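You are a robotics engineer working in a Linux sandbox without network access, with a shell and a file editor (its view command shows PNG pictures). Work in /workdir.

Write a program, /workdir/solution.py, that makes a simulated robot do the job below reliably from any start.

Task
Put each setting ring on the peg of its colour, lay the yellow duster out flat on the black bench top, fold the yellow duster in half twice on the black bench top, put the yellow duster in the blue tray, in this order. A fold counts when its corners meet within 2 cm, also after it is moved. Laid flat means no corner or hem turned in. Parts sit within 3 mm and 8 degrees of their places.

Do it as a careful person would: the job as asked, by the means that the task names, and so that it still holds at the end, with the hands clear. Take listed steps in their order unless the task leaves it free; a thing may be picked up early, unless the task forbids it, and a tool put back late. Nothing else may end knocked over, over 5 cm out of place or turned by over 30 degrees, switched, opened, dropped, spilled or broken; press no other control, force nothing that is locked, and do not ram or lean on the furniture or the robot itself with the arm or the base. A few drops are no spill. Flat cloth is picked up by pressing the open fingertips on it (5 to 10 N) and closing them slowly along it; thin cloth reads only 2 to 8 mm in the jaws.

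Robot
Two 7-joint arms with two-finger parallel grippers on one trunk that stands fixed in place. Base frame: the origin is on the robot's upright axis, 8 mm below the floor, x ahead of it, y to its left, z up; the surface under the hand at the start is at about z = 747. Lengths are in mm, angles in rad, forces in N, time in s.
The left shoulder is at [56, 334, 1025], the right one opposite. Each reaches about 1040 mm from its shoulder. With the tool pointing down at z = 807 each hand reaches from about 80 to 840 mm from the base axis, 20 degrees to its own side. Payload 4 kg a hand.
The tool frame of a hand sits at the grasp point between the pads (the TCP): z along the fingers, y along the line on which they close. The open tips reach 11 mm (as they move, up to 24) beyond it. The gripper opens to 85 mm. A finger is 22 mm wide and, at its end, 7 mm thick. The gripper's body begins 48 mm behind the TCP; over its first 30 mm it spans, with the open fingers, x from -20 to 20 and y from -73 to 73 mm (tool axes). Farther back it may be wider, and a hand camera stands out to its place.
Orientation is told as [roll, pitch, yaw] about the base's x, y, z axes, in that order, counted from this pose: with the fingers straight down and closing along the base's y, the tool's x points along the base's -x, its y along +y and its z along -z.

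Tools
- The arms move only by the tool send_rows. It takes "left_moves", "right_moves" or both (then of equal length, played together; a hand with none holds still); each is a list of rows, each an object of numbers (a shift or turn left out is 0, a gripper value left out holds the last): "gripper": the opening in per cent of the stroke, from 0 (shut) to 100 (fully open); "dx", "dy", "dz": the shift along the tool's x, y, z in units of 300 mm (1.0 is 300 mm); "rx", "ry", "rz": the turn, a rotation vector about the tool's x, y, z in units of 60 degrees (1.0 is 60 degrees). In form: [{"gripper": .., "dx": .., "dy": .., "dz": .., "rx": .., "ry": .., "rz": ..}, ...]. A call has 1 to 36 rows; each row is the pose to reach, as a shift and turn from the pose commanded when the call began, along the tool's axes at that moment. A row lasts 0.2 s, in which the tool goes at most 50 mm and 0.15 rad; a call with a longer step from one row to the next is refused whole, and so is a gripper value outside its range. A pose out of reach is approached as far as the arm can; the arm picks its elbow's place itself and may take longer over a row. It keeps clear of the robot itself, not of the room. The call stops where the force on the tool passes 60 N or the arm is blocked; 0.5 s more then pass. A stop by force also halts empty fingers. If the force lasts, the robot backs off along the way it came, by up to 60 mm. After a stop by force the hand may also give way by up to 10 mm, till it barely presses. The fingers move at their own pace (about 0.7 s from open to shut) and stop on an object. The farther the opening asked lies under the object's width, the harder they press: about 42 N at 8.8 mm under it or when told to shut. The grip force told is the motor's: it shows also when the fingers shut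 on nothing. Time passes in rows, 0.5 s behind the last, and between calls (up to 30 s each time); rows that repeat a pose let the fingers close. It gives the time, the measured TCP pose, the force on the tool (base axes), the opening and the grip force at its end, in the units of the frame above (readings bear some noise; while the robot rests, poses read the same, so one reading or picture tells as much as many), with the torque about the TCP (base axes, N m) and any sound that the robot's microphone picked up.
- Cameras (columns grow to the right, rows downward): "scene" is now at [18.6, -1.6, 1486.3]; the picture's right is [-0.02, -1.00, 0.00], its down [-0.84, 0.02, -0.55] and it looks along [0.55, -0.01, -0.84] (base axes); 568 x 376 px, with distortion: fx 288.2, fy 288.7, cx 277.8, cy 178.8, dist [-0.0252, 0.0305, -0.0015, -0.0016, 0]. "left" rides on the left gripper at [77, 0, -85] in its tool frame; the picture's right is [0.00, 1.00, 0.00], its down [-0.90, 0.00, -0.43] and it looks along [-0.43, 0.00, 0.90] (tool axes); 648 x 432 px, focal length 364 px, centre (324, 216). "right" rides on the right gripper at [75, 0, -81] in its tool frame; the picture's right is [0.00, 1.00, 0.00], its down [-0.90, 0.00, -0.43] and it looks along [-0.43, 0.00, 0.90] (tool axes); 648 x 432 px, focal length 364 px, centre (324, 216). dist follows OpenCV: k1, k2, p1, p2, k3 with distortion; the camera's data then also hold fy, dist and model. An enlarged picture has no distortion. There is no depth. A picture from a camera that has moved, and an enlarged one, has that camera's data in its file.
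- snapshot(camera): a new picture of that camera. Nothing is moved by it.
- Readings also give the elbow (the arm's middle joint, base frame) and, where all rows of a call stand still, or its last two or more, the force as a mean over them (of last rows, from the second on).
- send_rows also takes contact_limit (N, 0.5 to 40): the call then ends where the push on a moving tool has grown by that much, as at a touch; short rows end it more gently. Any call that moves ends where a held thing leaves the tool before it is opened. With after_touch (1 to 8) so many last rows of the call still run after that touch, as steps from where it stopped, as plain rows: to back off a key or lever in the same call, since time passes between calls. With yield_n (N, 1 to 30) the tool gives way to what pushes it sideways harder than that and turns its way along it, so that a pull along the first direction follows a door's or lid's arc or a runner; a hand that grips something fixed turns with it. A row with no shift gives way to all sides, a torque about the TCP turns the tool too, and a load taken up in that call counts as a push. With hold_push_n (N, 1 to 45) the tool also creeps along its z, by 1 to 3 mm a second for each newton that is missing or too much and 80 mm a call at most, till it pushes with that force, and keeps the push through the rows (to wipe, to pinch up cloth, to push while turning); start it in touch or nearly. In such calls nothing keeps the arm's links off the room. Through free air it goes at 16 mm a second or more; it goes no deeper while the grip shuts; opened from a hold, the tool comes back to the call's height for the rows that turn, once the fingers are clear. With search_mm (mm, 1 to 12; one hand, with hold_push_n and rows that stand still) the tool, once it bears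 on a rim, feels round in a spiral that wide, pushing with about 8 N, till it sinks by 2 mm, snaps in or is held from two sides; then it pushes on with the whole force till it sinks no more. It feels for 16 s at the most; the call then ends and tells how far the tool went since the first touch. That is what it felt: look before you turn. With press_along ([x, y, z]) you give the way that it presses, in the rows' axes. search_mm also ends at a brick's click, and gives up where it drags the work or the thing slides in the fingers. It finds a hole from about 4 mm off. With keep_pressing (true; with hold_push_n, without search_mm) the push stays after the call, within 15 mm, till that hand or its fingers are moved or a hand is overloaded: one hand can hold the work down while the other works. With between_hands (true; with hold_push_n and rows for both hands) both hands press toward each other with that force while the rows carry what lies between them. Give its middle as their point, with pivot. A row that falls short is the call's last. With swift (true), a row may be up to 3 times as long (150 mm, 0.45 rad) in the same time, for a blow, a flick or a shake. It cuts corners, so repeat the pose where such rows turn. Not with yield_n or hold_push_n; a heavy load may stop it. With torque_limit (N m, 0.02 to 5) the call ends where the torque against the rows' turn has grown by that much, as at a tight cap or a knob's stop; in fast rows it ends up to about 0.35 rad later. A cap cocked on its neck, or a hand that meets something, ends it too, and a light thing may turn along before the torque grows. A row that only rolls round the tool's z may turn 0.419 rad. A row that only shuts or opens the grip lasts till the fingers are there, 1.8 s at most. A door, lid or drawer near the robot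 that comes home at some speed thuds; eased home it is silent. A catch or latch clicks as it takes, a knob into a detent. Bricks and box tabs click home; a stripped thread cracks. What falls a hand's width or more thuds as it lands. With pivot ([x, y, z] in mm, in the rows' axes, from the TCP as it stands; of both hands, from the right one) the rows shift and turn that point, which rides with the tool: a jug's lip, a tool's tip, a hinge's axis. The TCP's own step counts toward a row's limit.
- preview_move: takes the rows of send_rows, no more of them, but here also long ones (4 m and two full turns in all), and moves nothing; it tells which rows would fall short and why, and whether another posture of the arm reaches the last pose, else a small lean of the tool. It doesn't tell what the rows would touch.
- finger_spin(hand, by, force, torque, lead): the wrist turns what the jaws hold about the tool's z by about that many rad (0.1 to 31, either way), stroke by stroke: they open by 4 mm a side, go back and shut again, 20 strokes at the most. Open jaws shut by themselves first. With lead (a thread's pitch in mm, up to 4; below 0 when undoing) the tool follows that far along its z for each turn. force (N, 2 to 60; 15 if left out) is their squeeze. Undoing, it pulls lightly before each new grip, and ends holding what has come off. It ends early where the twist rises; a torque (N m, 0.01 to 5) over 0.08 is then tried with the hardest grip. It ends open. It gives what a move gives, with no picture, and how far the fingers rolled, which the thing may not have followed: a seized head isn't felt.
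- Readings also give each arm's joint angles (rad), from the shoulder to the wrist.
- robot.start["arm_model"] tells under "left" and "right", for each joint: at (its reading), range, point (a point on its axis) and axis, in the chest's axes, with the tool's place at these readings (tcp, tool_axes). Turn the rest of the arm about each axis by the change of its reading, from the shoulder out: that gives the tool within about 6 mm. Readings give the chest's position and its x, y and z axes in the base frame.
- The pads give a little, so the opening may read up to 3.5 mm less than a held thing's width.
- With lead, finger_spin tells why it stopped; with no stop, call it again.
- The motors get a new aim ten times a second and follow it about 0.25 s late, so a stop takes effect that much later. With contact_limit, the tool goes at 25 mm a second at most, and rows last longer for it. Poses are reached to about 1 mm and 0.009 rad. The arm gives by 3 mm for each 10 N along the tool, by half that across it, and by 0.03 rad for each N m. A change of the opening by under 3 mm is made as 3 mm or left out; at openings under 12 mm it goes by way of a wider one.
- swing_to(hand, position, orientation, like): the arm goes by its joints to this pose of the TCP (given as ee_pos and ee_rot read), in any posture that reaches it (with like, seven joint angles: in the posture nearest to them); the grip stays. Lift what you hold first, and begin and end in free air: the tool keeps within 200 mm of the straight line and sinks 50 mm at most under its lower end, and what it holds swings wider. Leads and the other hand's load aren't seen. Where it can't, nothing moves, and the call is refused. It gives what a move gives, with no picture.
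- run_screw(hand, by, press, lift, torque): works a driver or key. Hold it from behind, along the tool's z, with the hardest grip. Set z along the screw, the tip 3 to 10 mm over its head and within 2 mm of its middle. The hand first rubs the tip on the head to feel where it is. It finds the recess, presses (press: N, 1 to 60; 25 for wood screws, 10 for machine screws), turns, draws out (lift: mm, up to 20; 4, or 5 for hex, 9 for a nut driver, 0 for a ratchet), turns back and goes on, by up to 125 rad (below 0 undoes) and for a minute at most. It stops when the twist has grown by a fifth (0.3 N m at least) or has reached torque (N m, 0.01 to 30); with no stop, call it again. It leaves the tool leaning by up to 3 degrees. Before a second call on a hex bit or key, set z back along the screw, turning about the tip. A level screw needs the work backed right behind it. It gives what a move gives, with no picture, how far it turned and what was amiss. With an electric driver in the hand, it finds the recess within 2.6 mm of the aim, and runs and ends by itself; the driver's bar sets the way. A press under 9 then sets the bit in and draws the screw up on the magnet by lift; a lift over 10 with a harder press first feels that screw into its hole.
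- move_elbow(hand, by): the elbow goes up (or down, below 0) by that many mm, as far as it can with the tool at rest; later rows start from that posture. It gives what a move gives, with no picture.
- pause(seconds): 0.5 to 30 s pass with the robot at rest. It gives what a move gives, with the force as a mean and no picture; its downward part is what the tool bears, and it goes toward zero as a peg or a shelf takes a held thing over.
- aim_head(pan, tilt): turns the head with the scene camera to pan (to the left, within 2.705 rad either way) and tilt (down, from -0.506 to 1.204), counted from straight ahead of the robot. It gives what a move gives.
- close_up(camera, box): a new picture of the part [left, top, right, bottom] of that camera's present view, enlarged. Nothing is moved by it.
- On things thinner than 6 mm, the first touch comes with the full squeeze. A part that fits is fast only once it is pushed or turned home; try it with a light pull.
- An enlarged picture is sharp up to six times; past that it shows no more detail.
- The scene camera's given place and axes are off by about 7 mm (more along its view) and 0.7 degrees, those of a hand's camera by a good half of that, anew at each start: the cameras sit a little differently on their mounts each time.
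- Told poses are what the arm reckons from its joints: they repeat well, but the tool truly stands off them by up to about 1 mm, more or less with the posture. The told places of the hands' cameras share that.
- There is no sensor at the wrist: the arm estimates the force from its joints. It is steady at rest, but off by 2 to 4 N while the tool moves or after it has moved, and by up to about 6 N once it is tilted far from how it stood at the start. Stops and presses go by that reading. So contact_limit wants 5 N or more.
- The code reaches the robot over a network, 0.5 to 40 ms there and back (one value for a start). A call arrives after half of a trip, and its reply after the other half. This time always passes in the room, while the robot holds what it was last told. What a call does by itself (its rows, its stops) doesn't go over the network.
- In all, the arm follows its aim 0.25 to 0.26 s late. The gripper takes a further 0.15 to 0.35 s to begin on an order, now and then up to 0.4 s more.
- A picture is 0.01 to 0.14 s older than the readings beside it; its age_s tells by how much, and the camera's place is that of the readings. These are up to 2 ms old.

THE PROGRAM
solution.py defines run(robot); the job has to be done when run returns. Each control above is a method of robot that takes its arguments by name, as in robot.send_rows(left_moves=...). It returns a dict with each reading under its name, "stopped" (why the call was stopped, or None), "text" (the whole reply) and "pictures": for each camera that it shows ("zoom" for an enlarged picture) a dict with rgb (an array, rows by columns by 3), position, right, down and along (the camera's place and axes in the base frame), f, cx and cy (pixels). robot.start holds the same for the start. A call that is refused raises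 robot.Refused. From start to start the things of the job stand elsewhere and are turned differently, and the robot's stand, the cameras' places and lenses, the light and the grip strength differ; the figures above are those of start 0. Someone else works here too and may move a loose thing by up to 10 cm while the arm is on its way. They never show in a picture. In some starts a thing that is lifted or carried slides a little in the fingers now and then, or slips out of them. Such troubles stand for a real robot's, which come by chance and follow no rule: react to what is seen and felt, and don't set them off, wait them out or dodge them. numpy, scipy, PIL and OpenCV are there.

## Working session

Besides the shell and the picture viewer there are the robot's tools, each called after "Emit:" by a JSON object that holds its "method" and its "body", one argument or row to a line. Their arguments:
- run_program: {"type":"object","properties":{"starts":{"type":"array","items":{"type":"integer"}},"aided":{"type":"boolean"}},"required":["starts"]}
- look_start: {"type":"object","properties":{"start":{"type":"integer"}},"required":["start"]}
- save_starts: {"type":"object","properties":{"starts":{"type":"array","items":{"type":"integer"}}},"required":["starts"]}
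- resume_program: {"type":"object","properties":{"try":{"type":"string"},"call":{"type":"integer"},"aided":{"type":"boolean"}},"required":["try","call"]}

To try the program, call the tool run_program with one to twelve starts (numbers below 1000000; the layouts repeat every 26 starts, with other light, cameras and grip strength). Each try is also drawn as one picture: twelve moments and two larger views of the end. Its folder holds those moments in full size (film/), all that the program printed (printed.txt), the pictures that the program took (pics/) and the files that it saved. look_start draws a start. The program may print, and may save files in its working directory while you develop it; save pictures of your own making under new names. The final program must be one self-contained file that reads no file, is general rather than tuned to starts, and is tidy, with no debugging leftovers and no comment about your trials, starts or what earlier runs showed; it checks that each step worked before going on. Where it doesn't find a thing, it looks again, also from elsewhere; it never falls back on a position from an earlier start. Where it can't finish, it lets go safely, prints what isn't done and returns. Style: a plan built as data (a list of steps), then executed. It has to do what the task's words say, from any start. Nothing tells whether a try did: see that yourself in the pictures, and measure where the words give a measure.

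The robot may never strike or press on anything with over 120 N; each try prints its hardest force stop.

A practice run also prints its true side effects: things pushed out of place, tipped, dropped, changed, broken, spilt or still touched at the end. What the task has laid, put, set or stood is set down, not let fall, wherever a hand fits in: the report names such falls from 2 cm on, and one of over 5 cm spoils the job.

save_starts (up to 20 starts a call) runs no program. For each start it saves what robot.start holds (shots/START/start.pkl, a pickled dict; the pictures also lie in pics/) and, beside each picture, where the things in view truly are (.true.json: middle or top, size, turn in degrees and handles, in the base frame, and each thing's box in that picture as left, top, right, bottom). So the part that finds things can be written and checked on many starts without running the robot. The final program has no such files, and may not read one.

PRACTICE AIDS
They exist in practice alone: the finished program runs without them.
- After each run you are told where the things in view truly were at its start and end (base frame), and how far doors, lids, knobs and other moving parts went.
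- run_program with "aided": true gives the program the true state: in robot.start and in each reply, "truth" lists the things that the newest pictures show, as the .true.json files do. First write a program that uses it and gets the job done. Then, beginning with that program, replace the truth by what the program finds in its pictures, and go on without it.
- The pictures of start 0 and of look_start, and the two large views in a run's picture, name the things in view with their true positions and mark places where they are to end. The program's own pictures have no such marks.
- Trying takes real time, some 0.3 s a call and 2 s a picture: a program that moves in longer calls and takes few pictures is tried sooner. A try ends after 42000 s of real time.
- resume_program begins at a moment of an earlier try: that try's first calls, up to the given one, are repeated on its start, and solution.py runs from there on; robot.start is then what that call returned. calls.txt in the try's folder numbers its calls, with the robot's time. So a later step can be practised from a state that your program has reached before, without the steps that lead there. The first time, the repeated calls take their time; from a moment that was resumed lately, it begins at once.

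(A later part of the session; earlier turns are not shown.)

```bash
cd /workdir && cat src/78_fold.py src/80_plan.py src/dev.py; cat tools/full.sh tools/res.sh tools/ed.py
```

```text
# ---------------------------------------------------------------------------------------------
# Folding the duster and putting it away
# ---------------------------------------------------------------------------------------------

Pinch = namedtuple("Pinch", "inset span behind layers")

FIRST_FOLD = Pinch(inset=50, span=38, behind=4.5, layers=1)
SECOND_FOLD = Pinch(inset=31, span=68, behind=-1.0, layers=2)


def take_by_middle(bench, shape, ways, pinch):
    """Pinches the cloth on its middle line across the first of these headings that the arms can
    manage. Hems stand up a little, and so seem to lie farther off than they do."""
    for way in ways:
        middle, ahead, _, width = shape.frame(way)
        DBG('  frame', middle, ahead * 1000, _, width, bench.duster_side)
        middle = middle - [2.5, 0] - pinch.behind * ahead
        aside = (width / 2 - pinch.inset) * left_of(ahead)
        spots = [(middle + side * aside, heading(aside)) for side in (1, -1)]
        grips = choose_grips(bench, spots, swing=ways[0] - way)
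        if grips:
            return take_up(bench, grips, heading(ahead), pinch.span, pinch.layers)
    fetch(bench, shape)
    raise Spoilt("the duster had to be brought within reach")


def fold(bench, carry, length, width, laid_way, lean):
    """Lifts cloth by its middle line and lays it down, folded, behind that line, which then
    faces about the heading `laid_way`."""
    stations = choose_runway(carry, length, width,
                             partial(runway, bench, length, length / 2 - 22, lean), laid_way, 0.6)
    carry.through(Station(carry.start, 60, carry.way, 0), Station(carry.start, length + 10, carry.way, 0),
                  *stations)
    carry.let_go(stations[-1])
    bench.crease = carry.way


def corners_meet(shape, length, width, ways):
    """Whether the cloth has that size and the corners stacked toward these headings meet, with
    something to spare for what is still to be done with it."""
    apart_by = max(shape.overhang(length, width), *map(shape.corner_gap, ways))
    DBG('  meet', shape.overhang(length, width), *map(shape.corner_gap, ways))
    return shape.is_rectangle(length, width, 26) and apart_by < CORNERS_MEET - 4


def fold_once(bench):
    side, shape = bench.duster_side, find_duster(bench)
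    if not is_flat(bench, shape, 22):
        raise Spoilt("the duster no longer lies flat")
    carry = take_by_middle(bench, shape, (-np.pi / 2, 0.0), FIRST_FOLD)
    fold(bench, carry, side / 2, side, -np.pi / 2, 0.17)
    if not corners_meet(find_duster(bench), side, side / 2, bench.crease + np.pi * np.array([0.75, 1.25])):
        raise Spoilt("the corners of the first fold do not meet")


def fold_again(bench):
    side, shape = bench.duster_side, find_duster(bench)
    if not shape.is_rectangle(side, side / 2, 28):
        raise Spoilt("the first fold has come apart")
    carry = take_by_middle(bench, shape, [bench.crease + np.pi / 2], SECOND_FOLD)
    fold(bench, carry, side / 2, side / 2, heading(bench.front[1]), 0.5)
    if not corners_meet(find_duster(bench), side / 2, side / 2, [bench.crease + 0.75 * np.pi]):
        raise Spoilt("the corners of the second fold do not meet")


def take_by_closed_corner(bench, shape, hand):
    """Pinches the folded duster where both creases meet, for there a pull acts on all layers."""
    corner = shape.outermost(toward(bench.crease - np.pi / 4))
    way = heading(corner - shape.middle)
    spot = corner - (22 + 6 * min(bench.misses, 2)) * toward(way), way
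    return take_up(bench, choose_grips(bench, [spot], [[hand]], (0.0, 0.3, -0.3)), way, 56, 4)


def way_into_tray(carry, shape):
    """The stations by which the folded duster is slid to the tray and drawn in over a corner."""
    tray = carry.bench.outlines["tray"]
    middle = tray.mean(axis=0)
    diagonal = max(tray - middle, key=lambda half: half @ (toward(carry.way) + unit(middle - carry.start)))
    ahead, way = unit(diagonal), carry.way + wrap(heading(diagonal) - carry.way)
    rim, end = middle - diagonal + 12 * ahead, middle + (dist(carry.start, shape.middle) - 2) * ahead
    slide = rim - min(60, (rim - carry.start) @ ahead - 10) * ahead - carry.start
    swerve = wrap(heading(slide) - way) * min(np.linalg.norm(slide) / 300, 0.8)
    return [Station(carry.start + 0.1 * slide, 10, carry.way, 0),
            Station(carry.start + 0.5 * slide, 10, way + swerve, 0),
            Station(carry.start + slide, 12, way + swerve / 2, 0),
            Station(rim - 25 * ahead, 48, way + swerve / 3, 0),
            Station(rim + 25 * ahead, 44, way + swerve / 5, 0),
            Station(end - 35 * ahead, 42, way, 0), Station(end, 35, way, 0), Station(end, 15, way, 0)]


def slide_into_tray(bench, shape):
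    carry = take_by_closed_corner(bench, shape, nearer_hand(bench.outlines["tray"].mean(axis=0)))
    stations = way_into_tray(carry, shape)
    for part in (stations[:2], stations[2:4], stations[4:7], stations[7:]):
        check_unmoved(bench, "tray", "blue", TRAY_HEIGHT)
        carry.through(*part, step=20)
        bench.crease = carry.way + np.pi / 4
    carry.let_go(stations[-1], 44)


def put_in_tray(bench):
    side = bench.duster_side / 2
    for moved in (False, True):
        find_tray(bench)
        shape = find_duster(bench)
        DBG('  meet', shape.corner_gap(bench.crease + 0.75 * np.pi))
        if not shape.is_rectangle(side, side, 38) or shape.corner_gap(bench.crease + 0.75 * np.pi) > CORNERS_MEET + 4:
            raise Spoilt("the folds have come apart")
        DBG('  in tray', max(gap([bench.outlines["tray"]], xy) for xy in shape.hull))
        if max(gap([bench.outlines["tray"]], xy) for xy in shape.hull) < 0:
            return
        if moved:
            raise Setback("the duster does not lie within the tray")
        slide_into_tray(bench, shape)


# ---------------------------------------------------------------------------------------------
# The plan
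# ---------------------------------------------------------------------------------------------

Step = namedtuple("Step", "aim action tries rests_on", defaults=(3, None))

LAY_FLAT = Step("lay the duster out flat", lay_flat, 10)
STEPS = [
    Step("move the hands out of the way", get_ready),
    Step("measure the bench's height", feel_bench),
    Step("find the pegs", find_stand),
    Step("find the duster", find_duster),
    Step("find the tray", find_tray),
    Step("find the rings", find_rings),
    *(Step(f"put the {colour} ring on its peg", partial(put_ring, colour=colour), 7) for colour in COLOURS),
    Step("fit the head's camera to the hand's", calibrate_head),
    LAY_FLAT,
    Step("fold the duster in half", fold_once, 5, LAY_FLAT),
    Step("fold the duster in half again", fold_again, 5, LAY_FLAT),
    Step("put the duster in the tray", put_in_tray, 5, LAY_FLAT),
    Step("see that the rings are still on their pegs", check_rings),
]


def let_go_safely(bench):
    """Sets down what the hands hold, opens them a little and takes them out of the way."""
    arms = bench.arms
    for _ in range(3):
        if bench.put_back:
            with contextlib.suppress(Setback):
                bench.put_back()
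    bench.put_back = None
    for hand in filter(arms.holds, HANDS):
        with contextlib.suppress(Setback):
            arms.rise([hand], bench.level(5) - arms.position(hand)[2], step=5, contact_limit=8)
        arms.grip([hand], arms.width(hand) + 25)
    with contextlib.suppress(Setback):
        bench.rest()


def execute(bench, steps):
    """Takes the steps in order; repeats one that fails, after the one it rests on if need be."""
    at, failures = 0, Counter()
    while at < len(steps):
        step = steps[at]
        try:
            DBG('STEP', step.aim, bench)
            step.action(bench)
            at += 1
        except (Setback, ValueError, IndexError, cv2.error) as trouble:
            DBG('SETBACK', trouble)
            print(f"Could not {step.aim} this time: {trouble}")
            let_go_safely(bench)
            failures[step.aim] += 1
            if isinstance(trouble, Spoilt) and step.rests_on:
                at = steps.index(step.rests_on)
            if failures[step.aim] >= step.tries:
                print("Not done: " + "; ".join(step.aim for step in steps[at:]))
                return
    print("All steps are done.")


def run(robot):
    execute(Bench(robot), STEPS)

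# ---- development harness (not part of the final program) ----
import time, pickle
A=np.array; rad=np.radians; DEV=None; MOST=800
np.set_printoptions(precision=1,suppress=True,linewidth=200)
class Dev:
    def __init__(s,robot,verbose=True):
        s._r=robot; s.Refused=robot.Refused; s.n=0; s.start=robot.start; s.T={}; s.v=verbose; s.log=open('log.txt','w'); s.cam=None; s.t0=time.time()
        if 'left_ee_pos' not in s.start: s.start=s.pause(seconds=0.5)
        s.note(s.start); globals()['DEV']=s; s.shapes=[]
    def note(s,o):
        for x in o.get('truth',[]): s.T[x['name']]=x
    def say(s,*a):
        print(*a,file=s.log,flush=True)
        if s.v: print(*a)
    def __getattr__(s,name):
        def f(**k):
            t=time.time()
            try: o=getattr(s._r,name)(**k)
            except s._r.Refused as e:
                s.say('>> REFUSED',name,e); raise
            s.n+=1; s.note(o)
            if s.n>MOST: raise SystemExit('dev guard')
            if 'left_ee_pos' in o:
                ex=[l for l in o['text'].split('\n') if not l.startswith(('t:','left_','right_','chest','head pan','left joints','right joints'))]
                nr=len(k.get('left_moves',k.get('right_moves',[])))
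                s.say('>>',s.n,name[:5],nr,f"{time.time()-t:.0f}s t{o['t']}",*[f"| {h[0]} {o[h+'_ee_pos']} y{np.degrees(o[h+'_ee_rot'][2]):.0f} F{o.get(h+'_mean force',o[h+'_contact_force'])} w{o[h+'_width']} e{o[h+'_elbow'][1]:.0f} j{o[h+'_joint angles'][6]:.1f}" for h in HANDS if h+'_moves' in k or k.get('hand')==h or name=='pause'],*[e[:160] for e in ex])
            else: print('>>',s.n,name,k if name!='preview_move' else '',file=s.log,flush=True)
            return o
        return f
    def see(s,P=None,r=220,name='',cam='scene'):
        if P is None or s.cam is None or cam!='scene':
            o=s.snapshot(camera=cam); c=o['pictures'][cam]
            if cam=='scene': s.cam=c
        else: c=s.cam
        if P is not None:
            d=A(P,float)-c['position']; z=d@c['along']; u=c['cx']+c['f']*(d@c['right'])/z; v=c['cy']+c['f']*(d@c['down'])/z
            H,W=c['rgb'].shape[:2]; h=min(r*c['f']/z,H/2); w=min(h*1.5,W/2); u=np.clip(u,w,W-w); v=np.clip(v,h,H-h)
            o=s.close_up(camera=cam,box=[int(u-w),int(v-h),int(u+w),int(v+h)]); c=o['pictures']['zoom']
        cv2.imwrite(f'v{s.n:03d}_{name}.png',c['rgb'][:,:,::-1]); s.tell(name); return c
    def tell(s,name=''):
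        d=s.T.get('yellow duster')
        if d: s.say('   duster',name,A(d['own_corners']).astype(int).tolist(),'open',d['lies_open'],'top',d['top_z'],{k:v for k,v in d.items() if k not in('name','centre','corners','own_corners','lies_open','top_z')} or '')
    @property
    def C(s): return A(s.T['yellow duster']['own_corners'])[:,:2]
    @property
    def z(s): return s.T['black bench top']['top'][2]
PARK={'left':pose((330,400),1030,np.pi),'right':pose((330,-400),1030,np.pi)}
def home(a):
    for h in HANDS:
        a.call('swing_to',hand=h,position=list(PARK[h][:3]),orientation=[0,0,float(np.pi)],like=[-0.25,0.15,0,1.9,0,1.1,0])
def park(a): a.follow({h:[PARK[h]] for h in HANDS})
def DBG(*a):
    if a[0]=='STEP':
        if a[1].startswith(('lay','pat','fold','put the duster')): save_state(DEV,a[2])
        a=a[:2]
    if a[0]=='SETBACK':
        print('#',DEV.n,end=' ')
        if not isinstance(a[1],Setback): import traceback; print(traceback.format_exc()[-600:])
    np.set_printoptions(precision=1,suppress=True,linewidth=200,legacy='1.25')
    f=lambda x: round(float(x),2) if isinstance(x,(float,np.floating)) else tuple(map(f,x)) if isinstance(x,tuple) else x
    t=' '.join(str(f(x)) for x in a).replace('array(','').replace('])',']')
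    print(f'#{DEV.n}',t,file=DEV.log,flush=True)
def spread(r):
    C=A(r.T['yellow duster']['own_corners']); return [int(dist(C[i],C[j])) for i,j in ((0,1),(1,2),(2,3),(3,0),(0,2),(1,3))]
def SHOW(x):
    r=DEV
    if isinstance(x,View): cv2.imwrite(f'w{r.n:03d}.png',np.uint8(np.clip(x.rgb,0,255))[:,:,::-1]); return
    v=x.plan.view; im=np.uint8(np.clip(v.rgb,0,255))[:,:,::-1].copy(); z=x.plan.z
    for u in v.pixels(x.outline[::4],z): cv2.circle(im,tuple(np.round(u).astype(int)),0,(255,0,255),1)
    for u in v.pixels(x.corners,z): cv2.circle(im,tuple(np.round(u).astype(int)),6,(0,255,0),1)
    d=r.T.get('yellow duster')
    if d:
        for i,c in enumerate(d['own_corners']):
            u=v.pixels(c[:2],c[2]).astype(int); cv2.circle(im,tuple(u),2,(0,0,255),-1); cv2.putText(im,str(i),tuple(u+6),0,0.5,(255,255,255),1)
        cv2.putText(im,f"{d['lies_open']} {spread(r)}",(65,im.shape[0]-8),0,0.7,(255,255,255),1); DBG('TRUE',d['lies_open'],spread(r),A(d['own_corners']).astype(int).tolist())
    cv2.imwrite(f'v{r.n:03d}.png',im)
    r.shapes.append(dict(n=r.n,rgb=np.uint8(np.clip(v.rgb,0,255)),place=v.place,axes=v.axes,lens=v.lens,z=z,outline=x.outline,truth=d)); pickle.dump(r.shapes,open('shapes.pkl','wb'))

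KEEP=('z','front','outlines','pegs','ring_hand','head','duster_side','crease','edges','radii','seated')
def save_state(r,b):
    import base64
    d={k:getattr(b,k) for k in KEEP if hasattr(b,k)}; d['pegs']={c:tuple(p) for c,p in b.pegs.items()}; d['errors']=b.eyes.errors
    open(f'state{r.n:03d}.txt','w').write(base64.b64encode(pickle.dumps(d)).decode())
def load_state(r,text):
    import base64
    d=pickle.loads(base64.b64decode(text)); r.start=dict(r.start,pictures={}); b=Bench(r)
    for c,e in d.pop('errors').items(): b.eyes.errors[c][:]=e
    d['pegs']={c:Round(*p) for c,p in d['pegs'].items()}; b.__dict__.update(d); p,n=b.edges[-1]; b.arms.wall=p-30*n,n
    for c in ('scene',*HANDS): b.eyes.whole(c)
    return b
def layers(r,way):
    C=A(r.T['yellow duster']['own_corners']); D=C-C.mean(0); return np.round(np.c_[D[:,:2]@toward(way),D[:,:2]@left_of(toward(way)),D[:,2]]).astype(int).tolist()
def snap(b,cam,name=''):
    v=b.eyes.whole(cam); cv2.imwrite(f'w{DEV.n:03d}{name}.png',np.uint8(np.clip(v.rgb,0,255))[:,:,::-1])
def side_cam(b,hand,xy,frm,d=200):
    # a low sideways look with a hand camera from heading frm
    seat,sight=b.eyes.seat(hand); p=pose(xy,b.z,wound(hand,xy,frm+np.pi),0.75*toward(frm)); p[:3]-=axes_of(p)@(seat+d*sight); p[2]=max(p[2],b.level(25)); b.go({hand:p},opening=85); b.eyes.whole(hand)
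def zoom(b,cam,xy,half,h=10): SHOW(b.eyes.close(cam,xy,b.z+h,half))
def variant():
    import os
    for k in range(100):
        try: os.close(os.open(f'/tmp/variant_{k}',os.O_CREAT|os.O_EXCL)); return k
        except FileExistsError: pass
#!/bin/bash
/workdir/tools/exp.sh <<'X'
def run(robot):
    r=Dev(robot,False); b=Bench(r); execute(b,STEPS)
    if r.T: print(spread(r))
X
#!/bin/bash
# res.sh RUN statefile-number  < experiment body (gets r, b)
cd /workdir; { echo "STATE='$(cat runs/$1/state$2.txt)'"; echo "def run(robot):"; echo "    r=Dev(robot,False); b=bench=load_state(r,STATE); arms=b.arms"; sed 's/^/    /'; } | tools/exp.sh
def sub(p,a,b):
    p='/workdir/src/'+p; s=open(p).read(); assert a in s,(p,a); open(p,'w').write(s.replace(a,b))
def cut(p,a,b,new):
    p='/workdir/src/'+p; s=open(p).read(); i=s.index(a); j=s.index(b,i) if b else len(s); open(p,'w').write(s[:i]+new+s[j:])
```

```bash
cd /workdir && cat src/10_head.py src/50_bench.py; cat tools/exp.sh; ls runs | tail -5; ls runs/123_start107/pics | sed -n 1,200p | tr '\n' ' '
```

```text
import contextlib
import itertools
from collections import Counter, namedtuple
from functools import partial

import cv2
import numpy as np
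from scipy import ndimage
from scipy.optimize import least_squares
from scipy.spatial.transform import Rotation

HANDS = ("left", "right")
SHOULDER = {"left": np.array([60.0, 330.0]), "right": np.array([60.0, -330.0])}
SHOULDER_HEIGHT, UPPER_ARM, FOREARM, HAND_LENGTH = 1025.0, 421.0, 314.0, 310.0
ELBOW_ROOM = 510.0
REACH_ACROSS = 310.0
FINGERS_DOWN = np.diag([-1.0, 1.0, -1.0])
UP = np.array([0.0, 0.0, 1.0])
STROKE = 85.0
TIP = 24.5
HEAD_AIM = (0.0, 0.95)

# the hand and its camera as balls: x, y, z in the tool's axes and the radius
HAND_BALLS = np.array([[0, 50, -60, 24], [0, -50, -60, 24], [0, 0, -105, 51], [0, 0, -160, 51],
                       [0, 0, -220, 52], [80, 35, -100, 28], [80, -35, -100, 28]], float)
ARM_RADII = (54, 58, 64, 70, 76, 76, 76, 80, 95)

COLOURS = ("white", "blue", "green", "red")
USUAL_BENCH_HEIGHT = 745.0
RING_HEIGHT = 14.0
BLOCK_HEIGHT = 18.0
STAND_HEIGHT = 38.0
TRAY_HEIGHT = 25.0

LARGEST_SIDE = 360.0
CORNERS_MEET = 20.0
PRESS = 7.5
EMPTY = 1.2
ONE_RIDGE = 3.0
WORK_PLACE = np.array([450.0, 60.0])

# hue, half the width of its range (degrees) and least saturation
HUES = {"red": (358, 16, 0.35), "green": (135, 40, 0.25), "blue": (218, 28, 0.3),
        "yellow": (52, 14, 0.33), "warm": (40, 28, 0.2)}


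class Setback(Exception):
    """A step did not come off; it may be tried again."""


class Spoilt(Setback):
    """What an earlier step brought about no longer holds."""


def unit(v):
    v = np.asarray(v, float)
    return v / max(np.linalg.norm(v), 1e-9)


def heading(v):
    return float(np.arctan2(v[1], v[0]))


def toward(angle):
    return np.array([np.cos(angle), np.sin(angle)])


def left_of(v):
    return np.array([-v[1], v[0]])


def wrap(angle):
    return (angle + np.pi) % (2 * np.pi) - np.pi


def dist(a, b):
    return float(np.linalg.norm(np.asarray(a, float) - np.asarray(b, float)))


def grid_of(xs, ys):
    return np.array(list(itertools.product(xs, ys)), float)


def hull_of(points):
    return cv2.convexHull(np.asarray(points, np.float32))[:, 0].astype(float)


def box_round(points):
    """The corners of the smallest rectangle round the points, anticlockwise."""
    corners = cv2.boxPoints(cv2.minAreaRect(np.asarray(points, np.float32))).astype(float)
    return corners[np.argsort([heading(c) for c in corners - corners.mean(axis=0)])]


def length_and_width(box):
    """The sides of a rectangle as vectors, the longer first."""
    return sorted((box[1] - box[0], box[2] - box[1]), key=np.linalg.norm, reverse=True)


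def gap(outlines, points):
    """The least distance from the points to the outlines; below 0 if one lies within."""
    return min((-cv2.pointPolygonTest(np.float32(outline), (float(x), float(y)), True)
                for outline in outlines for x, y in np.reshape(points, (-1, 2))), default=1e3)


def circle(xy, radius):
    return xy + radius * toward(np.linspace(0, 2 * np.pi, 16, endpoint=False)).T


# ---------------------------------------------------------------------------------------------
# The workplace
# ---------------------------------------------------------------------------------------------

REST = {"left": pose((330, 400), 1030, np.pi), "right": pose((330, -400), 1030, np.pi)}
REST_JOINTS = {"left": [-0.25, 0.15, 0, 1.9, 0, 1.1, 0], "right": [0.25, 0.15, 0, 1.9, 0, 1.1, 0]}
DISTRICTS = [(x, y) for y in (340, 0, -340) for x in (740, 440)]
CLEAR_HEIGHT = 115.0


class Bench:
    """The robot at its bench, and what it has found out so far."""

    def __init__(self, robot):
        self.arms = Arms(robot)
        self.eyes = Eyes(robot, self.arms)
        self.z = USUAL_BENCH_HEIGHT
        self.overview = None
        self.front = None
        self.edges = []
        self.outlines = {}
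        self.pegs = {}
        self.rings = {}
        self.radii = {}
        self.seated = set()
        self.landmarks = []
        self.ring_hand = None
        self.head = None
        self.duster_side = None
        self.crease = None
        self.misses = 0
        self.put_back = None

    def level(self, height):
        """The TCP's z at which the shut fingertips are that high over the bench."""
        return self.z + TIP + height

    def others(self, *names):
        return [outline for name, outline in self.outlines.items() if name not in names]

    def onto_bench(self, points):
        """How far the nearest of the points lies behind the front edge."""
        point, inward = self.front
        return float(((np.reshape(points, (-1, 2)) - point) @ inward).min())

    def room(self, *ignored):
        """A function that tells how far points are from things and from the bench's edges."""
        free = np.ones((300, 300), np.uint8)
        for outline in self.others(*ignored):
            cv2.fillPoly(free, [np.int32(np.round(outline / 5 + [0, 150]))], 0)
        far = 5 * np.float32(ndimage.distance_transform_edt(free) - ndimage.distance_transform_edt(1 - free))

        def room_at(points, edges=True):
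            room = cv2.remap(far, np.float32(points / 5 + [0, 150]), None, cv2.INTER_LINEAR, None, cv2.BORDER_REPLICATE)
            inside = np.min([(points - point) @ inward for point, inward in self.edges], axis=0)
            return np.minimum(room, 18 + 0.6 * inside) if edges else room

        return room_at

    def aim(self, pan, tilt):
        if self.head != (pan, tilt):
            self.arms.call("aim_head", pan=pan, tilt=tilt)
            self.head = pan, tilt

    def go(self, targets, height=CLEAR_HEIGHT, **options):
        """Takes hands to poses by way of a height that clears what stands on the bench."""
        def raised(p):
            return shifted(p, dz=max(0.0, self.level(height) - p[2]))

        self.arms.follow({h: [raised(self.arms.pose(h)), raised(p), p]
                          for h, p in targets.items()}, **options)

    def rest(self):
        """Takes both hands out of the way, with the elbows up and the wrists unwound."""
        away = {h: REST[h] for h in HANDS if dist(self.arms.position(h), REST[h][:3]) > 20}
        if away:
            try:
                self.go(away)
            except Setback:
                self.disentangle(away)
        for hand in HANDS:
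            if np.abs(np.array(self.arms.state[hand + "_joint angles"])[[2, 4, 6]]).max() > 0.9:
                self.unwind(hand)

    def disentangle(self, targets):
        """Takes arms that are in each other's way back one by one, feeling their way at first."""
        for hand in sorted(targets, key=lambda h: self.arms.position(h)[1] * SHOULDER[h][1]):
            with contextlib.suppress(Setback):
                self.arms.move(hand, 0.7 * self.arms.pose(hand) + 0.3 * targets[hand], contact_limit=15)
            self.unwind(hand)

    def unwind(self, hand):
        self.arms.call("swing_to", hand=hand, position=REST[hand][:3].tolist(),
                       orientation=[0, 0, float(np.pi)], like=REST_JOINTS[hand])

    def look_down(self, hand, xy, distance, spin=0.0):
        """Points a hand's camera at a place, from as nearly the wanted side as the arm can."""
        seat, sight = self.eyes.seat(hand)
        choices = []
        for lean, turn in itertools.product(np.arange(-0.3, 0.8, 0.15), (0, -0.5, 0.5, -1.2, 1.2, 2.4)):
            p = pose(xy, self.z, easy_yaw(hand, xy) + spin + turn,
                     lean * unit(SHOULDER[hand] - xy))
            p[:3] -= axes_of(p) @ (seat + distance * sight)
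            p[2] = max(p[2], self.level(CLEAR_HEIGHT - 15))
            choices.append((min(ease(hand, p), self.arms.wall_room(p), 45) - 8 * abs(lean - 0.2) - 8 * abs(turn), p))
        self.go({hand: max(choices, key=lambda c: c[0])[1]})
        return self.eyes.whole(hand)

    def search(self, near=None):
        """Pictures of the bench, part by part: by the head first, then by the hands."""
        districts = sorted(map(np.array, DISTRICTS), key=lambda d: 0 if near is None else dist(d, near))
        self.rest()
        for xy in districts:
            yield self.eyes.close("scene", xy, self.z, 240), xy
        for xy in districts:
            yield self.look_down(nearer_hand(xy), xy, 420), xy
            self.rest()

    def note_pegs(self, pegs):
        self.pegs = pegs
        ends = [pegs[COLOURS[0]], pegs[COLOURS[-1]]]
        along = unit(ends[1].xy - ends[0].xy)
        half = max(peg.radius for peg in pegs.values()) + 9
        self.outlines["stand"] = hull_of([end.xy + s * (end.radius + 6) * along + t * half * left_of(along)
                                          for end, s in zip(ends, (-1, 1)) for t in (-1, 1)])


def get_ready(bench):
    for hand in HANDS:
        bench.unwind(hand)
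    bench.aim(*HEAD_AIM)
    bench.overview = bench.eyes.whole("scene")
    calibrate_head(bench)


def feel_bench(bench):
    """Measures the bench's height by touching it, with each hand, where it is bare."""
    plan = Plan(bench.eyes.whole("scene"), (550, 0), 450, bench.z, 0.5)
    shade = plan.value / np.median(plan.value)
    bare = (plan.saturation < 0.3) & (shade < 1.5) & (shade > 0.6)
    room = ndimage.distance_transform_edt(bare).astype(np.float32) / plan.scale
    arms, heights = bench.arms, []
    for hand in HANDS:
        side = np.sign(SHOULDER[hand][1])
        spots = np.array([[(x, side * y) for x in range(400, 600, 25) for y in range(0, 350, 25)
                           if bench.onto_bench((x, y)) > 80]], float)
        xy = spots[0, plan.sample(room, spots).argmax()]
        over = pose(xy, bench.level(35), easy_yaw(hand, xy))
        bench.go({hand: over}, opening=0)
        if not arms.move(hand, shifted(over, dz=-80), step=4, contact_limit=6):
            raise Setback("the bench was not felt")
        arms.grip([hand], *[0] * 5, hold_push_n=6)
        heights.append(arms.position(hand)[2] - TIP)
        bench.rest()
    bench.z = np.mean(heights) if np.ptp(heights) < 3 else min(heights)


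def find_stand(bench):
    """Finds the pegs and measures them from several sides, which calibrates the hand's camera."""
    z = bench.z + BLOCK_HEIGHT
    for view, xy in bench.search():
        discs = peg_discs(Plan(view, xy, 300, z))
        if len(discs) >= 2:
            break
    else:
        raise Setback("the peg stand was not found")
    middle = np.mean([disc.xy for disc in discs.values()], axis=0)
    bench.rest()
    from_head = Plan(bench.eyes.close("scene", middle, z, 170), middle, 190, z, 2)
    hand = bench.ring_hand = nearer_hand(middle)
    out, sightings, radii = unit(middle - SHOULDER[hand]), [], {}
    for spin, ahead, aside, distance in ((0, 0, 0, 290), (1.5, -50, 0, 240), (0, -20, 60, 240),
                                         (0, -20, -60, 240), (-1.5, -50, 0, 240)):
        view = bench.look_down(hand, middle + ahead * out + aside * left_of(out), distance, spin)
        discs = peg_discs(Plan(view, middle, 180, z, 2))
        sightings += [(view, COLOURS.index(c), view.pixels(d.xy, z)) for c, d in discs.items()]
        radii.update({c: d.radius for c, d in discs.items()})
        if len(discs) == len(COLOURS):
            middle = np.mean([disc.xy for disc in discs.values()], axis=0)

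    def misfit(pegs):
        return [view.ground(pixel, z) - pegs[2 * i:2 * i + 2] for view, i, pixel in sightings]

    if len(radii) < len(COLOURS) or len(sightings) < 12:
        raise Setback("the pegs were not seen well enough")
    pegs = bench.eyes.calibrate(hand, misfit, np.tile(middle, len(COLOURS)))
    if np.percentile(np.abs(misfit(pegs)), 90) > 1.5:
        raise Setback("the pictures of the pegs disagree")
    bench.note_pegs({c: Round(pegs[2 * i:2 * i + 2], radii[c], 1.0) for i, c in enumerate(COLOURS)})
    bench.landmarks = [(from_head.view, from_head.view.pixels(d.xy, z), bench.pegs[c].xy, z)
                       for c, d in peg_discs(from_head).items()]
    calibrate_head(bench)


def follow_stand(bench):
    """Looks down on the stand, and moves the pegs' places along with it if it has been moved."""
    hand, z = bench.ring_hand, bench.z + BLOCK_HEIGHT
    bench.arms.grip([hand], STROKE)
    for distance in (290, 450, 290):
        old = box_round(bench.outlines["stand"])
        middle, sides = old.mean(axis=0), length_and_width(old)
        view = bench.look_down(hand, middle + 25 * unit(SHOULDER[hand] - middle), distance)
        for new in tops_of(Plan(view, middle, 260, z), "warm", BLOCK_HEIGHT, 4000):
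            DBG('stand', np.linalg.norm(length_and_width(new), axis=1), np.linalg.norm(sides, axis=1), new.mean(axis=0) - middle)
            if dist(*np.linalg.norm([sides, length_and_width(new)], axis=2)) > 20:
                continue
            turn = wrap(2 * (heading(length_and_width(new)[0]) - heading(sides[0]))) / 2
            if dist(new.mean(axis=0), middle) < 5 and abs(turn) < 0.05:
                return view
            axes = np.array([toward(turn), left_of(toward(turn))])
            bench.note_pegs({colour: peg._replace(xy=new.mean(axis=0) + (peg.xy - middle) @ axes)
                             for colour, peg in bench.pegs.items()})
    return view


def calibrate_head(bench):
    """Fits the head's camera to the things that the hand's camera has measured as well."""
    def misfit(_):
        return [view.ground(pixel, z) - xy for view, pixel, xy, z in bench.landmarks]

    if bench.landmarks:
        bench.eyes.calibrate("scene", misfit)
    plan = Plan(bench.overview, (500, 0), 850, bench.z, 0.6)
    bench.front = front_edge(plan)
    bench.edges = [bench.front, side_edge(plan, bench.front, 1), side_edge(plan, bench.front, -1)]
    point, inward = bench.edges[-1]
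    bench.arms.wall = point - 30 * inward, inward


def find_tray(bench):
    z = bench.z + TRAY_HEIGHT
    for view, xy in bench.search(near=np.mean(bench.outlines.get("tray", [(600, -400)]), axis=0)):
        trays = tops_of(Plan(view, xy, 400, z, 0.6), "blue", TRAY_HEIGHT, 15000)
        for _ in range(2 if trays else 0):
            middle = trays[0].mean(axis=0)
            hand = nearer_hand(middle)
            bench.arms.grip([hand], 0)
            view = bench.look_down(hand, middle + 45 * unit(SHOULDER[hand] - middle), 480)
            trays = tops_of(Plan(view, middle, 320, z), "blue", TRAY_HEIGHT, 15000)
            if not trays:
                break
            if dist(trays[0].mean(axis=0), middle) < 35:
                bench.outlines["tray"] = trays[0]
                return
    raise Setback("the blue tray was not found")
#!/bin/bash
# solution.py = library + harness + experiment (stdin, or the last one with "again")
cd /workdir; [ "$1" = again ] || cat > tmp/exp.py
rm -f /tmp/variant_*; cat src/[0-8]*.py src/dev.py tmp/exp.py > solution.py; python3 tools/lint.py
138_start91
139_start58
140_start58
141_start58
142_start58
000_left.json 000_left.png 000_right.json 000_right.png 000_scene.json 000_scene.png 006_scene.json 006_scene.png 007_scene.json 007_scene.png 019_zoom.json 019_zoom.png 020_zoom.json 020_zoom.png 022_left.json 022_left.png 025_left.json 025_left.png 027_left.json 027_left.png 030_left.json 030_left.png 032_left.json 032_left.png 036_scene.json 036_scene.png 037_zoom.json 037_zoom.png 038_zoom.json 038_zoom.png 041_right.json 041_right.png 044_zoom.json 044_zoom.png 045_zoom.json 045_zoom.png 047_left.json 047_left.png 050_left.json 050_left.png 053_left.json 053_left.png 056_left.json 056_left.png 065_left.json 065_left.png 068_left.json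 068_left.png 070_left.json 070_left.png 074_left.json 074_left.png 076_left.json 076_left.png 086_left.json 086_left.png 088_left.json 088_left.png 090_left.json 090_left.png 094_left.json 094_left.png 096_left.json 096_left.png 106_left.json 106_left.png 108_left.json 108_left.png 110_left.json 110_left.png 114_left.json 114_left.png 116_left.json 116_left.png 123_left.json 123_left.png 125_scene.json 125_scene.png 126_zoom.json 126_zoom.png 129_zoom.json 129_zoom.png 139_zoom.json 139_zoom.png 141_zoom.json 141_zoom.png 146_scene.json 146_scene.png 147_zoom.json 147_zoom.png 150_zoom.json 150_zoom.png 158_zoom.json 158_zoom.png 164_scene.json 164_scene.png 165_zoom.json 165_zoom.png 168_zoom.json 168_zoom.png 179_scene.json 179_scene.png 180_zoom.json 180_zoom.png 183_zoom.json 183_zoom.png 197_scene.json 197_scene.png 198_zoom.json 198_zoom.png 199_scene.json 199_scene.png 200_zoom.json 200_zoom.png 203_zoom.json 203_zoom.png 211_scene.json 211_scene.png 212_zoom.json 212_zoom.png 213_scene.json 213_scene.png 214_zoom.json 214_zoom.png 217_zoom.json 217_zoom.png 225_scene.json 225_scene.png 226_zoom.json 226_zoom.png 227_zoom.json 227_zoom.png 230_right.json 230_right.png 232_scene.json 232_scene.png 233_zoom.json 233_zoom.png 236_zoom.json 236_zoom.png 239_zoom.json 239_zoom.png 241_zoom.json 241_zoom.png 243_zoom.json 243_zoom.png 246_zoom.json 246_zoom.png 251_zoom.json 251_zoom.png 254_right.json 254_right.png 256_scene.json 256_scene.png 257_zoom.json 257_zoom.png 260_left.json 260_left.png 262_left.json 262_left.png 264_left.json 264_left.png 266_left.json 266_left.png 268_left.json 268_left.png 270_left.json 270_left.png 273_left.json 273_left.png 276_left.json 276_left.png 278_zoom.json 278_zoom.png 279_zoom.json 279_zoom.png 280_zoom.json 280_zoom.png 281_zoom.json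 281_zoom.png 282_zoom.json 282_zoom.png 283_zoom.json 283_zoom.png 285_left.json 285_left.png 288_left.json 288_left.png 292_left.json 292_left.png 295_left.json 295_left.png 298_right.json 298_right.png 301_right.json 301_right.png 305_left.json 305_left.png 307_left.json 307_left.png 
```

View /workdir/runs/123_start119/pics/760_zoom.png

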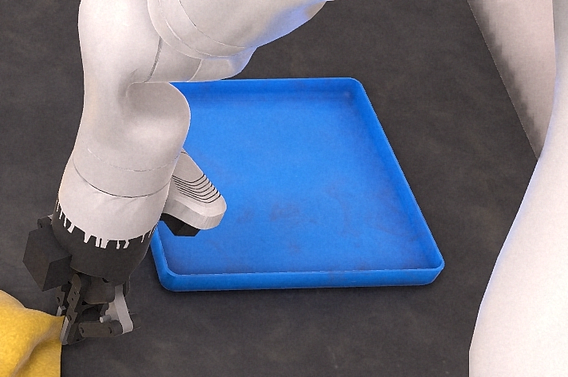

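```bash
cd /workdir && sed -n '/^def sits_on_peg/,/^def [a-z_]*(.*):$/p' src/60_rings.py | head -60; sed -n '/^def check_rings/,$p' src/60_rings.py; grep -n -A14 '^#259' runs/123_start107/log.txt | cut -c1-200 | head -40; grep '^#2[6-9]' runs/123_start107/log.txt | cut -c1-200 | head -30; python3 -c "
import cv2,numpy as np
ims=[cv2.imread(f'runs/123_start107/pics/{n}_left.png') for n in (260,262,264,266)]
cv2.imwrite('tmp/a.png',np.vstack([np.hstack(ims[:2]),np.hstack(ims[2:])]))"
```

```text
def sits_on_peg(bench, view, colour):
    peg, radius = bench.pegs[colour], bench.radii[colour]
    plan = Plan(view, peg.xy, 40, bench.z + BLOCK_HEIGHT + RING_HEIGHT, 4)
    least = 0.45 if colour == "white" and is_shaded(bench, view, peg) else 0.72
    rims = (rim_near(plan, xy, radius, 2.5) for xy in (peg.xy, *circle(peg.xy, 4)[::2]))
    return any(rim.support > least and dist(rim.xy, peg.xy) < 7 and abs(rim.radius - radius) < 1.2 for rim in rims)


def look_at_peg(bench, colour):
def check_rings(bench):
    """Makes sure that every ring is still on its peg, and puts back any that is not."""
    bench.rest()
    view = follow_stand(bench)
    for colour in COLOURS:
        if not (sits_on_peg(bench, view, colour) or look_at_peg(bench, colour)):
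            put_ring(bench, colour)
    bench.rest()
#29 TRUE 0.2 [140, 179, 123, 118, 113, 249] [[682, 19, 746], [662, -120, 746], [776, 4, 807], [758, 110, 746]]
#29 STEP find the tray
```

View /workdir/tmp/a.png

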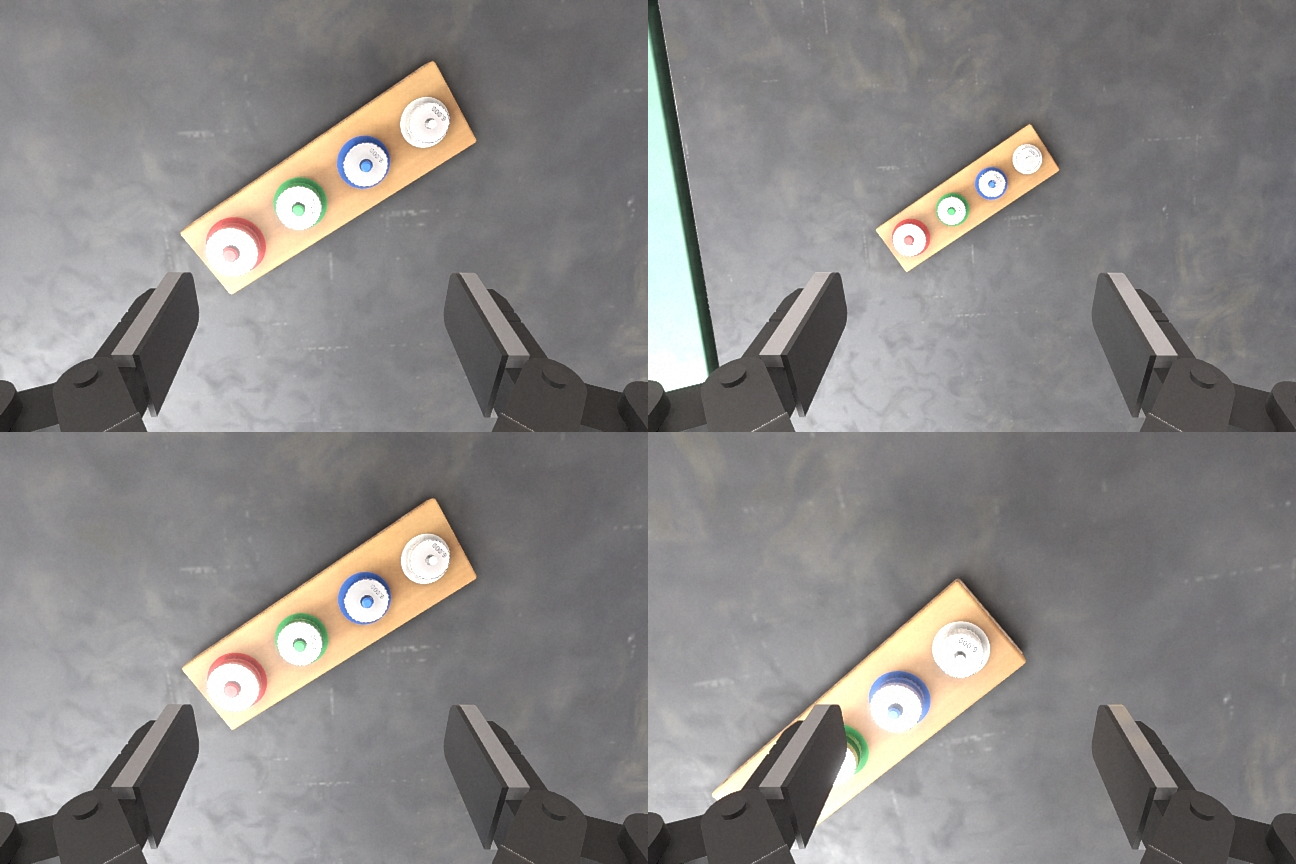

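```bash
cd /workdir && grep -n 'stand\|SETBACK\|STEP see' runs/123_start107/log.txt | cut -c1-200; sed -n '/^def tops_of/,/^def front_edge/p' src/40_finding.py; sed -n '/^def look_at_peg/,/^def check_rings/p' src/60_rings.py; grep -h ' stand \[' runs/123_*/log.txt | awk '{$1="";print}' | head -70
```

```text
318:#223 STEP see that the rings are still on their pegs
322:#226 stand [206.9  66.2] [216.2  62.8] [ 4.1 -6.4]
325:#228 stand [221.6  67.8] [216.2  62.8] [-2.6  6.1]
328:#230 stand [206.  66.] [216.2  62.8] [ 3.  -6.4]
340:#241 stand [199.9  66.2] [216.2  62.8] [ 1.7 -2.6]
437:#337 SETBACK no loose blue ring was found
438:#337 STEP see that the rings are still on their pegs
442:#340 stand [202.7  66.2] [216.2  62.8] [ 0.9 -1.7]
454:#351 stand [220.   66.5] [216.2  62.8] [-3.6  6.1]
457:#353 stand [221.9  67.7] [216.2  62.8] [0.2 0.3]
def tops_of(plan, colour, height, least):
    """The corners of the tops of boxes of that colour and height, from a map of their level."""
    whole = ndimage.binary_fill_holes(plan.shaped(plan.coloured(colour), cv2.MORPH_CLOSE, 9))
    eye = plan.view.place
    foot = eye[:2] + (plan.grid - eye[:2]) * (1 - height / (eye[2] - plan.z + height))
    return [box_round(plan.grid[patch & (plan.sample(np.float32(patch), foot) > 0.5)])
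            for patch in plan.patches(plan.shaped(whole, cv2.MORPH_OPEN, 9), least)]

def look_at_peg(bench, colour):
    """Whether the ring is on its peg, as seen from up to three sides."""
    return any(sits_on_peg(bench, bench.look_down(bench.ring_hand, bench.pegs[colour].xy, 200, spin), colour)
               for spin in (0.0, 1.5, -1.5))


def stray_in(bench, plan, colour):
    """The middle and the outline of something that is pale or of the ring's colour, has about
    its size and is no known thing; None if there is no such thing."""
    radius, known = bench.radii[colour], np.zeros(plan.seen.shape, bool)
    odd = pale(plan) if colour == "white" else pale(plan) | plan.coloured(colour)
    for c in {colour, "white", *bench.seated}:
        peg = bench.pegs[c]
        levels = [(peg.radius + 2, BLOCK_HEIGHT), (8, STAND_HEIGHT)]
        levels += [(bench.radii[c] + 3, BLOCK_HEIGHT + RING_HEIGHT)] * (c in bench.seated)
        known |= plan.inside(hull_of([plan.view.lifted(xy, bench.z + height, plan.z)
                                      for size, height in levels for xy in circle(peg.xy, size)]))
    known |= bench.room("stand")(plan.grid) < 12
    for patch in plan.patches(plan.shaped(plan.shaped(odd & ~known, cv2.MORPH_CLOSE, 4), cv2.MORPH_OPEN, 7), 180):
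        box = box_round(plan.grid[patch])
        if 1.4 * radius < np.linalg.norm(length_and_width(box)[0]) < 2 * radius + 14:
            votes = np.float32(plan.inside(hull_of(plan.grid[patch]))) * 2 - ~known
            fit = cv2.filter2D(votes, -1, np.float32(plan.disc(2 * radius)))
            return plan.grid[fit >= fit.max() - 4 * radius * plan.scale ** 2].mean(axis=0), box
    return None


def rescue_ring(bench, colour, xy):
    """Stands a ring that lies on the stand, leans on it or lies on its side back on the bench."""
    arms, hand, radius = bench.arms, bench.ring_hand, bench.radii[colour]
    arms.grip([hand], STROKE)
    for _ in range(2):
        stray = stray_in(bench, Plan(bench.look_down(hand, xy, 220), xy, 50, bench.z + 24, 3), colour)
        if stray is None:
            return False
        xy, box = stray
    length, width = length_and_width(box)
    DBG('stray', xy, np.linalg.norm([length, width], axis=1), gap([bench.outlines["stand"]], xy))
    if gap([bench.outlines["stand"]], xy) > radius + 15:
        if np.linalg.norm(width) > 0.8 * np.linalg.norm(length):
            return False
        way = max(unit(width), -unit(width), key=lambda way: gap(bench.others(), xy + 30 * way))
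        yaw = wound(hand, xy, heading(length))
        start, end = (within_reach(hand, xy + reach * way, bench.z + 2 * radius - 5, yaw, np.zeros(2))[1]
                      for reach in (-28, 10))
        bench.go({hand: start}, opening=0)
        arms.move(hand, end, step=5, contact_limit=10)
        return True
    foot = bench.z + BLOCK_HEIGHT * (gap([bench.outlines["stand"]], xy) < 0)
    pegs = [circle(peg.xy, bench.radii[c] if c in bench.seated else 5) for c, peg in bench.pegs.items()]
    spot = (xy, foot, pegs if foot > bench.z else bench.others())
    hold = choose_hold(hand, radius, spot, spot)
    round_it = ring_pose(xy, foot, hold.take_yaw, hold.lean)
    bench.go({hand: shifted(round_it, dz=45)}, opening=2 * radius + 16)
    arms.move(hand, round_it, step=4, contact_limit=6)
    arms.rise([hand], 1.5)
    bench.put_back = partial(set_ring_down, bench)
    arms.grip([hand], 2 * radius + 3, 4, 4)
    arms.rise([hand], STAND_HEIGHT, step=10)
    set_ring_down(bench)
    return True


def regain_ring(bench, colour):
    """Finds a ring that has been lost sight of: on its peg, or else ready to be taken again."""
    bench.seated.discard(colour)
    view = follow_stand(bench)
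    middle = bench.outlines["stand"].mean(axis=0)
    stray = stray_in(bench, Plan(view, middle, 150, bench.z + 24, 2), colour)
    if sits_on_peg(bench, view, colour) and look_at_peg(bench, colour):
        return bench.seated.add(colour)
    if stray and gap([bench.outlines["stand"]], stray[0]) < bench.radii[colour]:
        rescue_ring(bench, colour, stray[0])
    with contextlib.suppress(Setback):
        return find_rings(bench, [colour])
    if look_at_peg(bench, colour):
        return bench.seated.add(colour)
    for view, xy in bench.search(near=middle):
        stray = stray_in(bench, Plan(view, xy, 200, bench.z + RING_HEIGHT, 1.6), colour)
        if stray and rescue_ring(bench, colour, stray[0]):
            break
        bench.rest()
    return find_rings(bench, [colour])


def put_ring(bench, colour):
    if colour not in bench.rings:
        regain_ring(bench, colour)
    if colour in bench.seated:
        return
    arms, hand, top = bench.arms, bench.ring_hand, bench.z + RING_HEIGHT
    ring, hold = hover_over_ring(bench, colour)
    DBG(colour, ring, hold)
    round_it = ring_pose(ring.xy, bench.z, hold.take_yaw, hold.lean)
    arms.move(hand, shifted(round_it, dz=20), round_it, step=5, contact_limit=8)
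    if arms.position(hand)[2] > round_it[2] + 3:
        raise Setback(f"the fingers met something beside the {colour} ring")
    bench.put_back = partial(set_ring_down, bench)
    arms.grip([hand], 2 * ring.radius + 3, 2 * ring.radius - 10, 2 * ring.radius - 10)
    held = rim_near(Plan(bench.eyes.whole(hand), ring.xy, 40, top, 5), ring.xy, ring.radius, 3.0)
    DBG('width', arms.width(hand), held.xy - ring.xy, held.radius - ring.radius, held.support)
    if abs(arms.width(hand) + 1.5 - 2 * ring.radius) > 4 or held.support < 0.5:
        raise Setback(f"the {colour} ring is not in the fingers")
    offset = arms.axes(hand).T @ ([*held.xy, top] - arms.position(hand))
    slide_on(bench, line_up(bench, colour, held, hold, offset))
    arms.grip([hand], 2 * ring.radius + 10)
    bench.put_back = None
    arms.rise([hand], 45, step=20)
    if not sits_on_peg(bench, bench.eyes.whole(hand), colour):
        raise Setback(f"the {colour} ring is not seen on its peg")
    bench.seated.add(colour)


def check_rings(bench):
 stand [221.6 67.5] [215.8 62. ] [ 0.5 -0.4]
 stand [221.7 67.3] [215.8 62. ] [ 0.5 -0.6]
 stand [221.7 67.3] [215.8 62. ] [ 0.6 -0.4]
 stand [221.8 67.4] [215.8 62. ] [ 0.8 -0.3]
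 stand [221.1 66.5] [215.9 62.3] [ 1.3 -0.2]
 stand [206.9 66.2] [216.2 62.8] [ 4.1 -6.4]
 stand [221.6 67.8] [216.2 62.8] [-2.6 6.1]
 stand [206. 66.] [216.2 62.8] [ 3. -6.4]
 stand [199.9 66.2] [216.2 62.8] [ 1.7 -2.6]
 stand [202.7 66.2] [216.2 62.8] [ 0.9 -1.7]
 stand [220. 66.5] [216.2 62.8] [-3.6 6.1]
 stand [221.9 67.7] [216.2 62.8] [0.2 0.3]
 stand [220. 65.9] [216.9 64.2] [0.7 0.6]
 stand [216.5 66.8] [215.2 62.3] [ 2.1 -2.1]
 stand [219.4 66.6] [215.2 62.3] [ 1.1 -0.8]
 stand [221.2 66.5] [216.3 62.5] [ 0.2 -1.5]
 stand [220.9 66.6] [216.3 62.5] [-0.1 -1.4]
 stand [220.3 66.5] [216.8 63.6] [ 1. -0.2]
 stand [220.5 66.5] [216.8 63.6] [ 0.6 -0.3]
 stand [220.1 65.8] [216.4 63.5] [ 1.1 -0.3]
```

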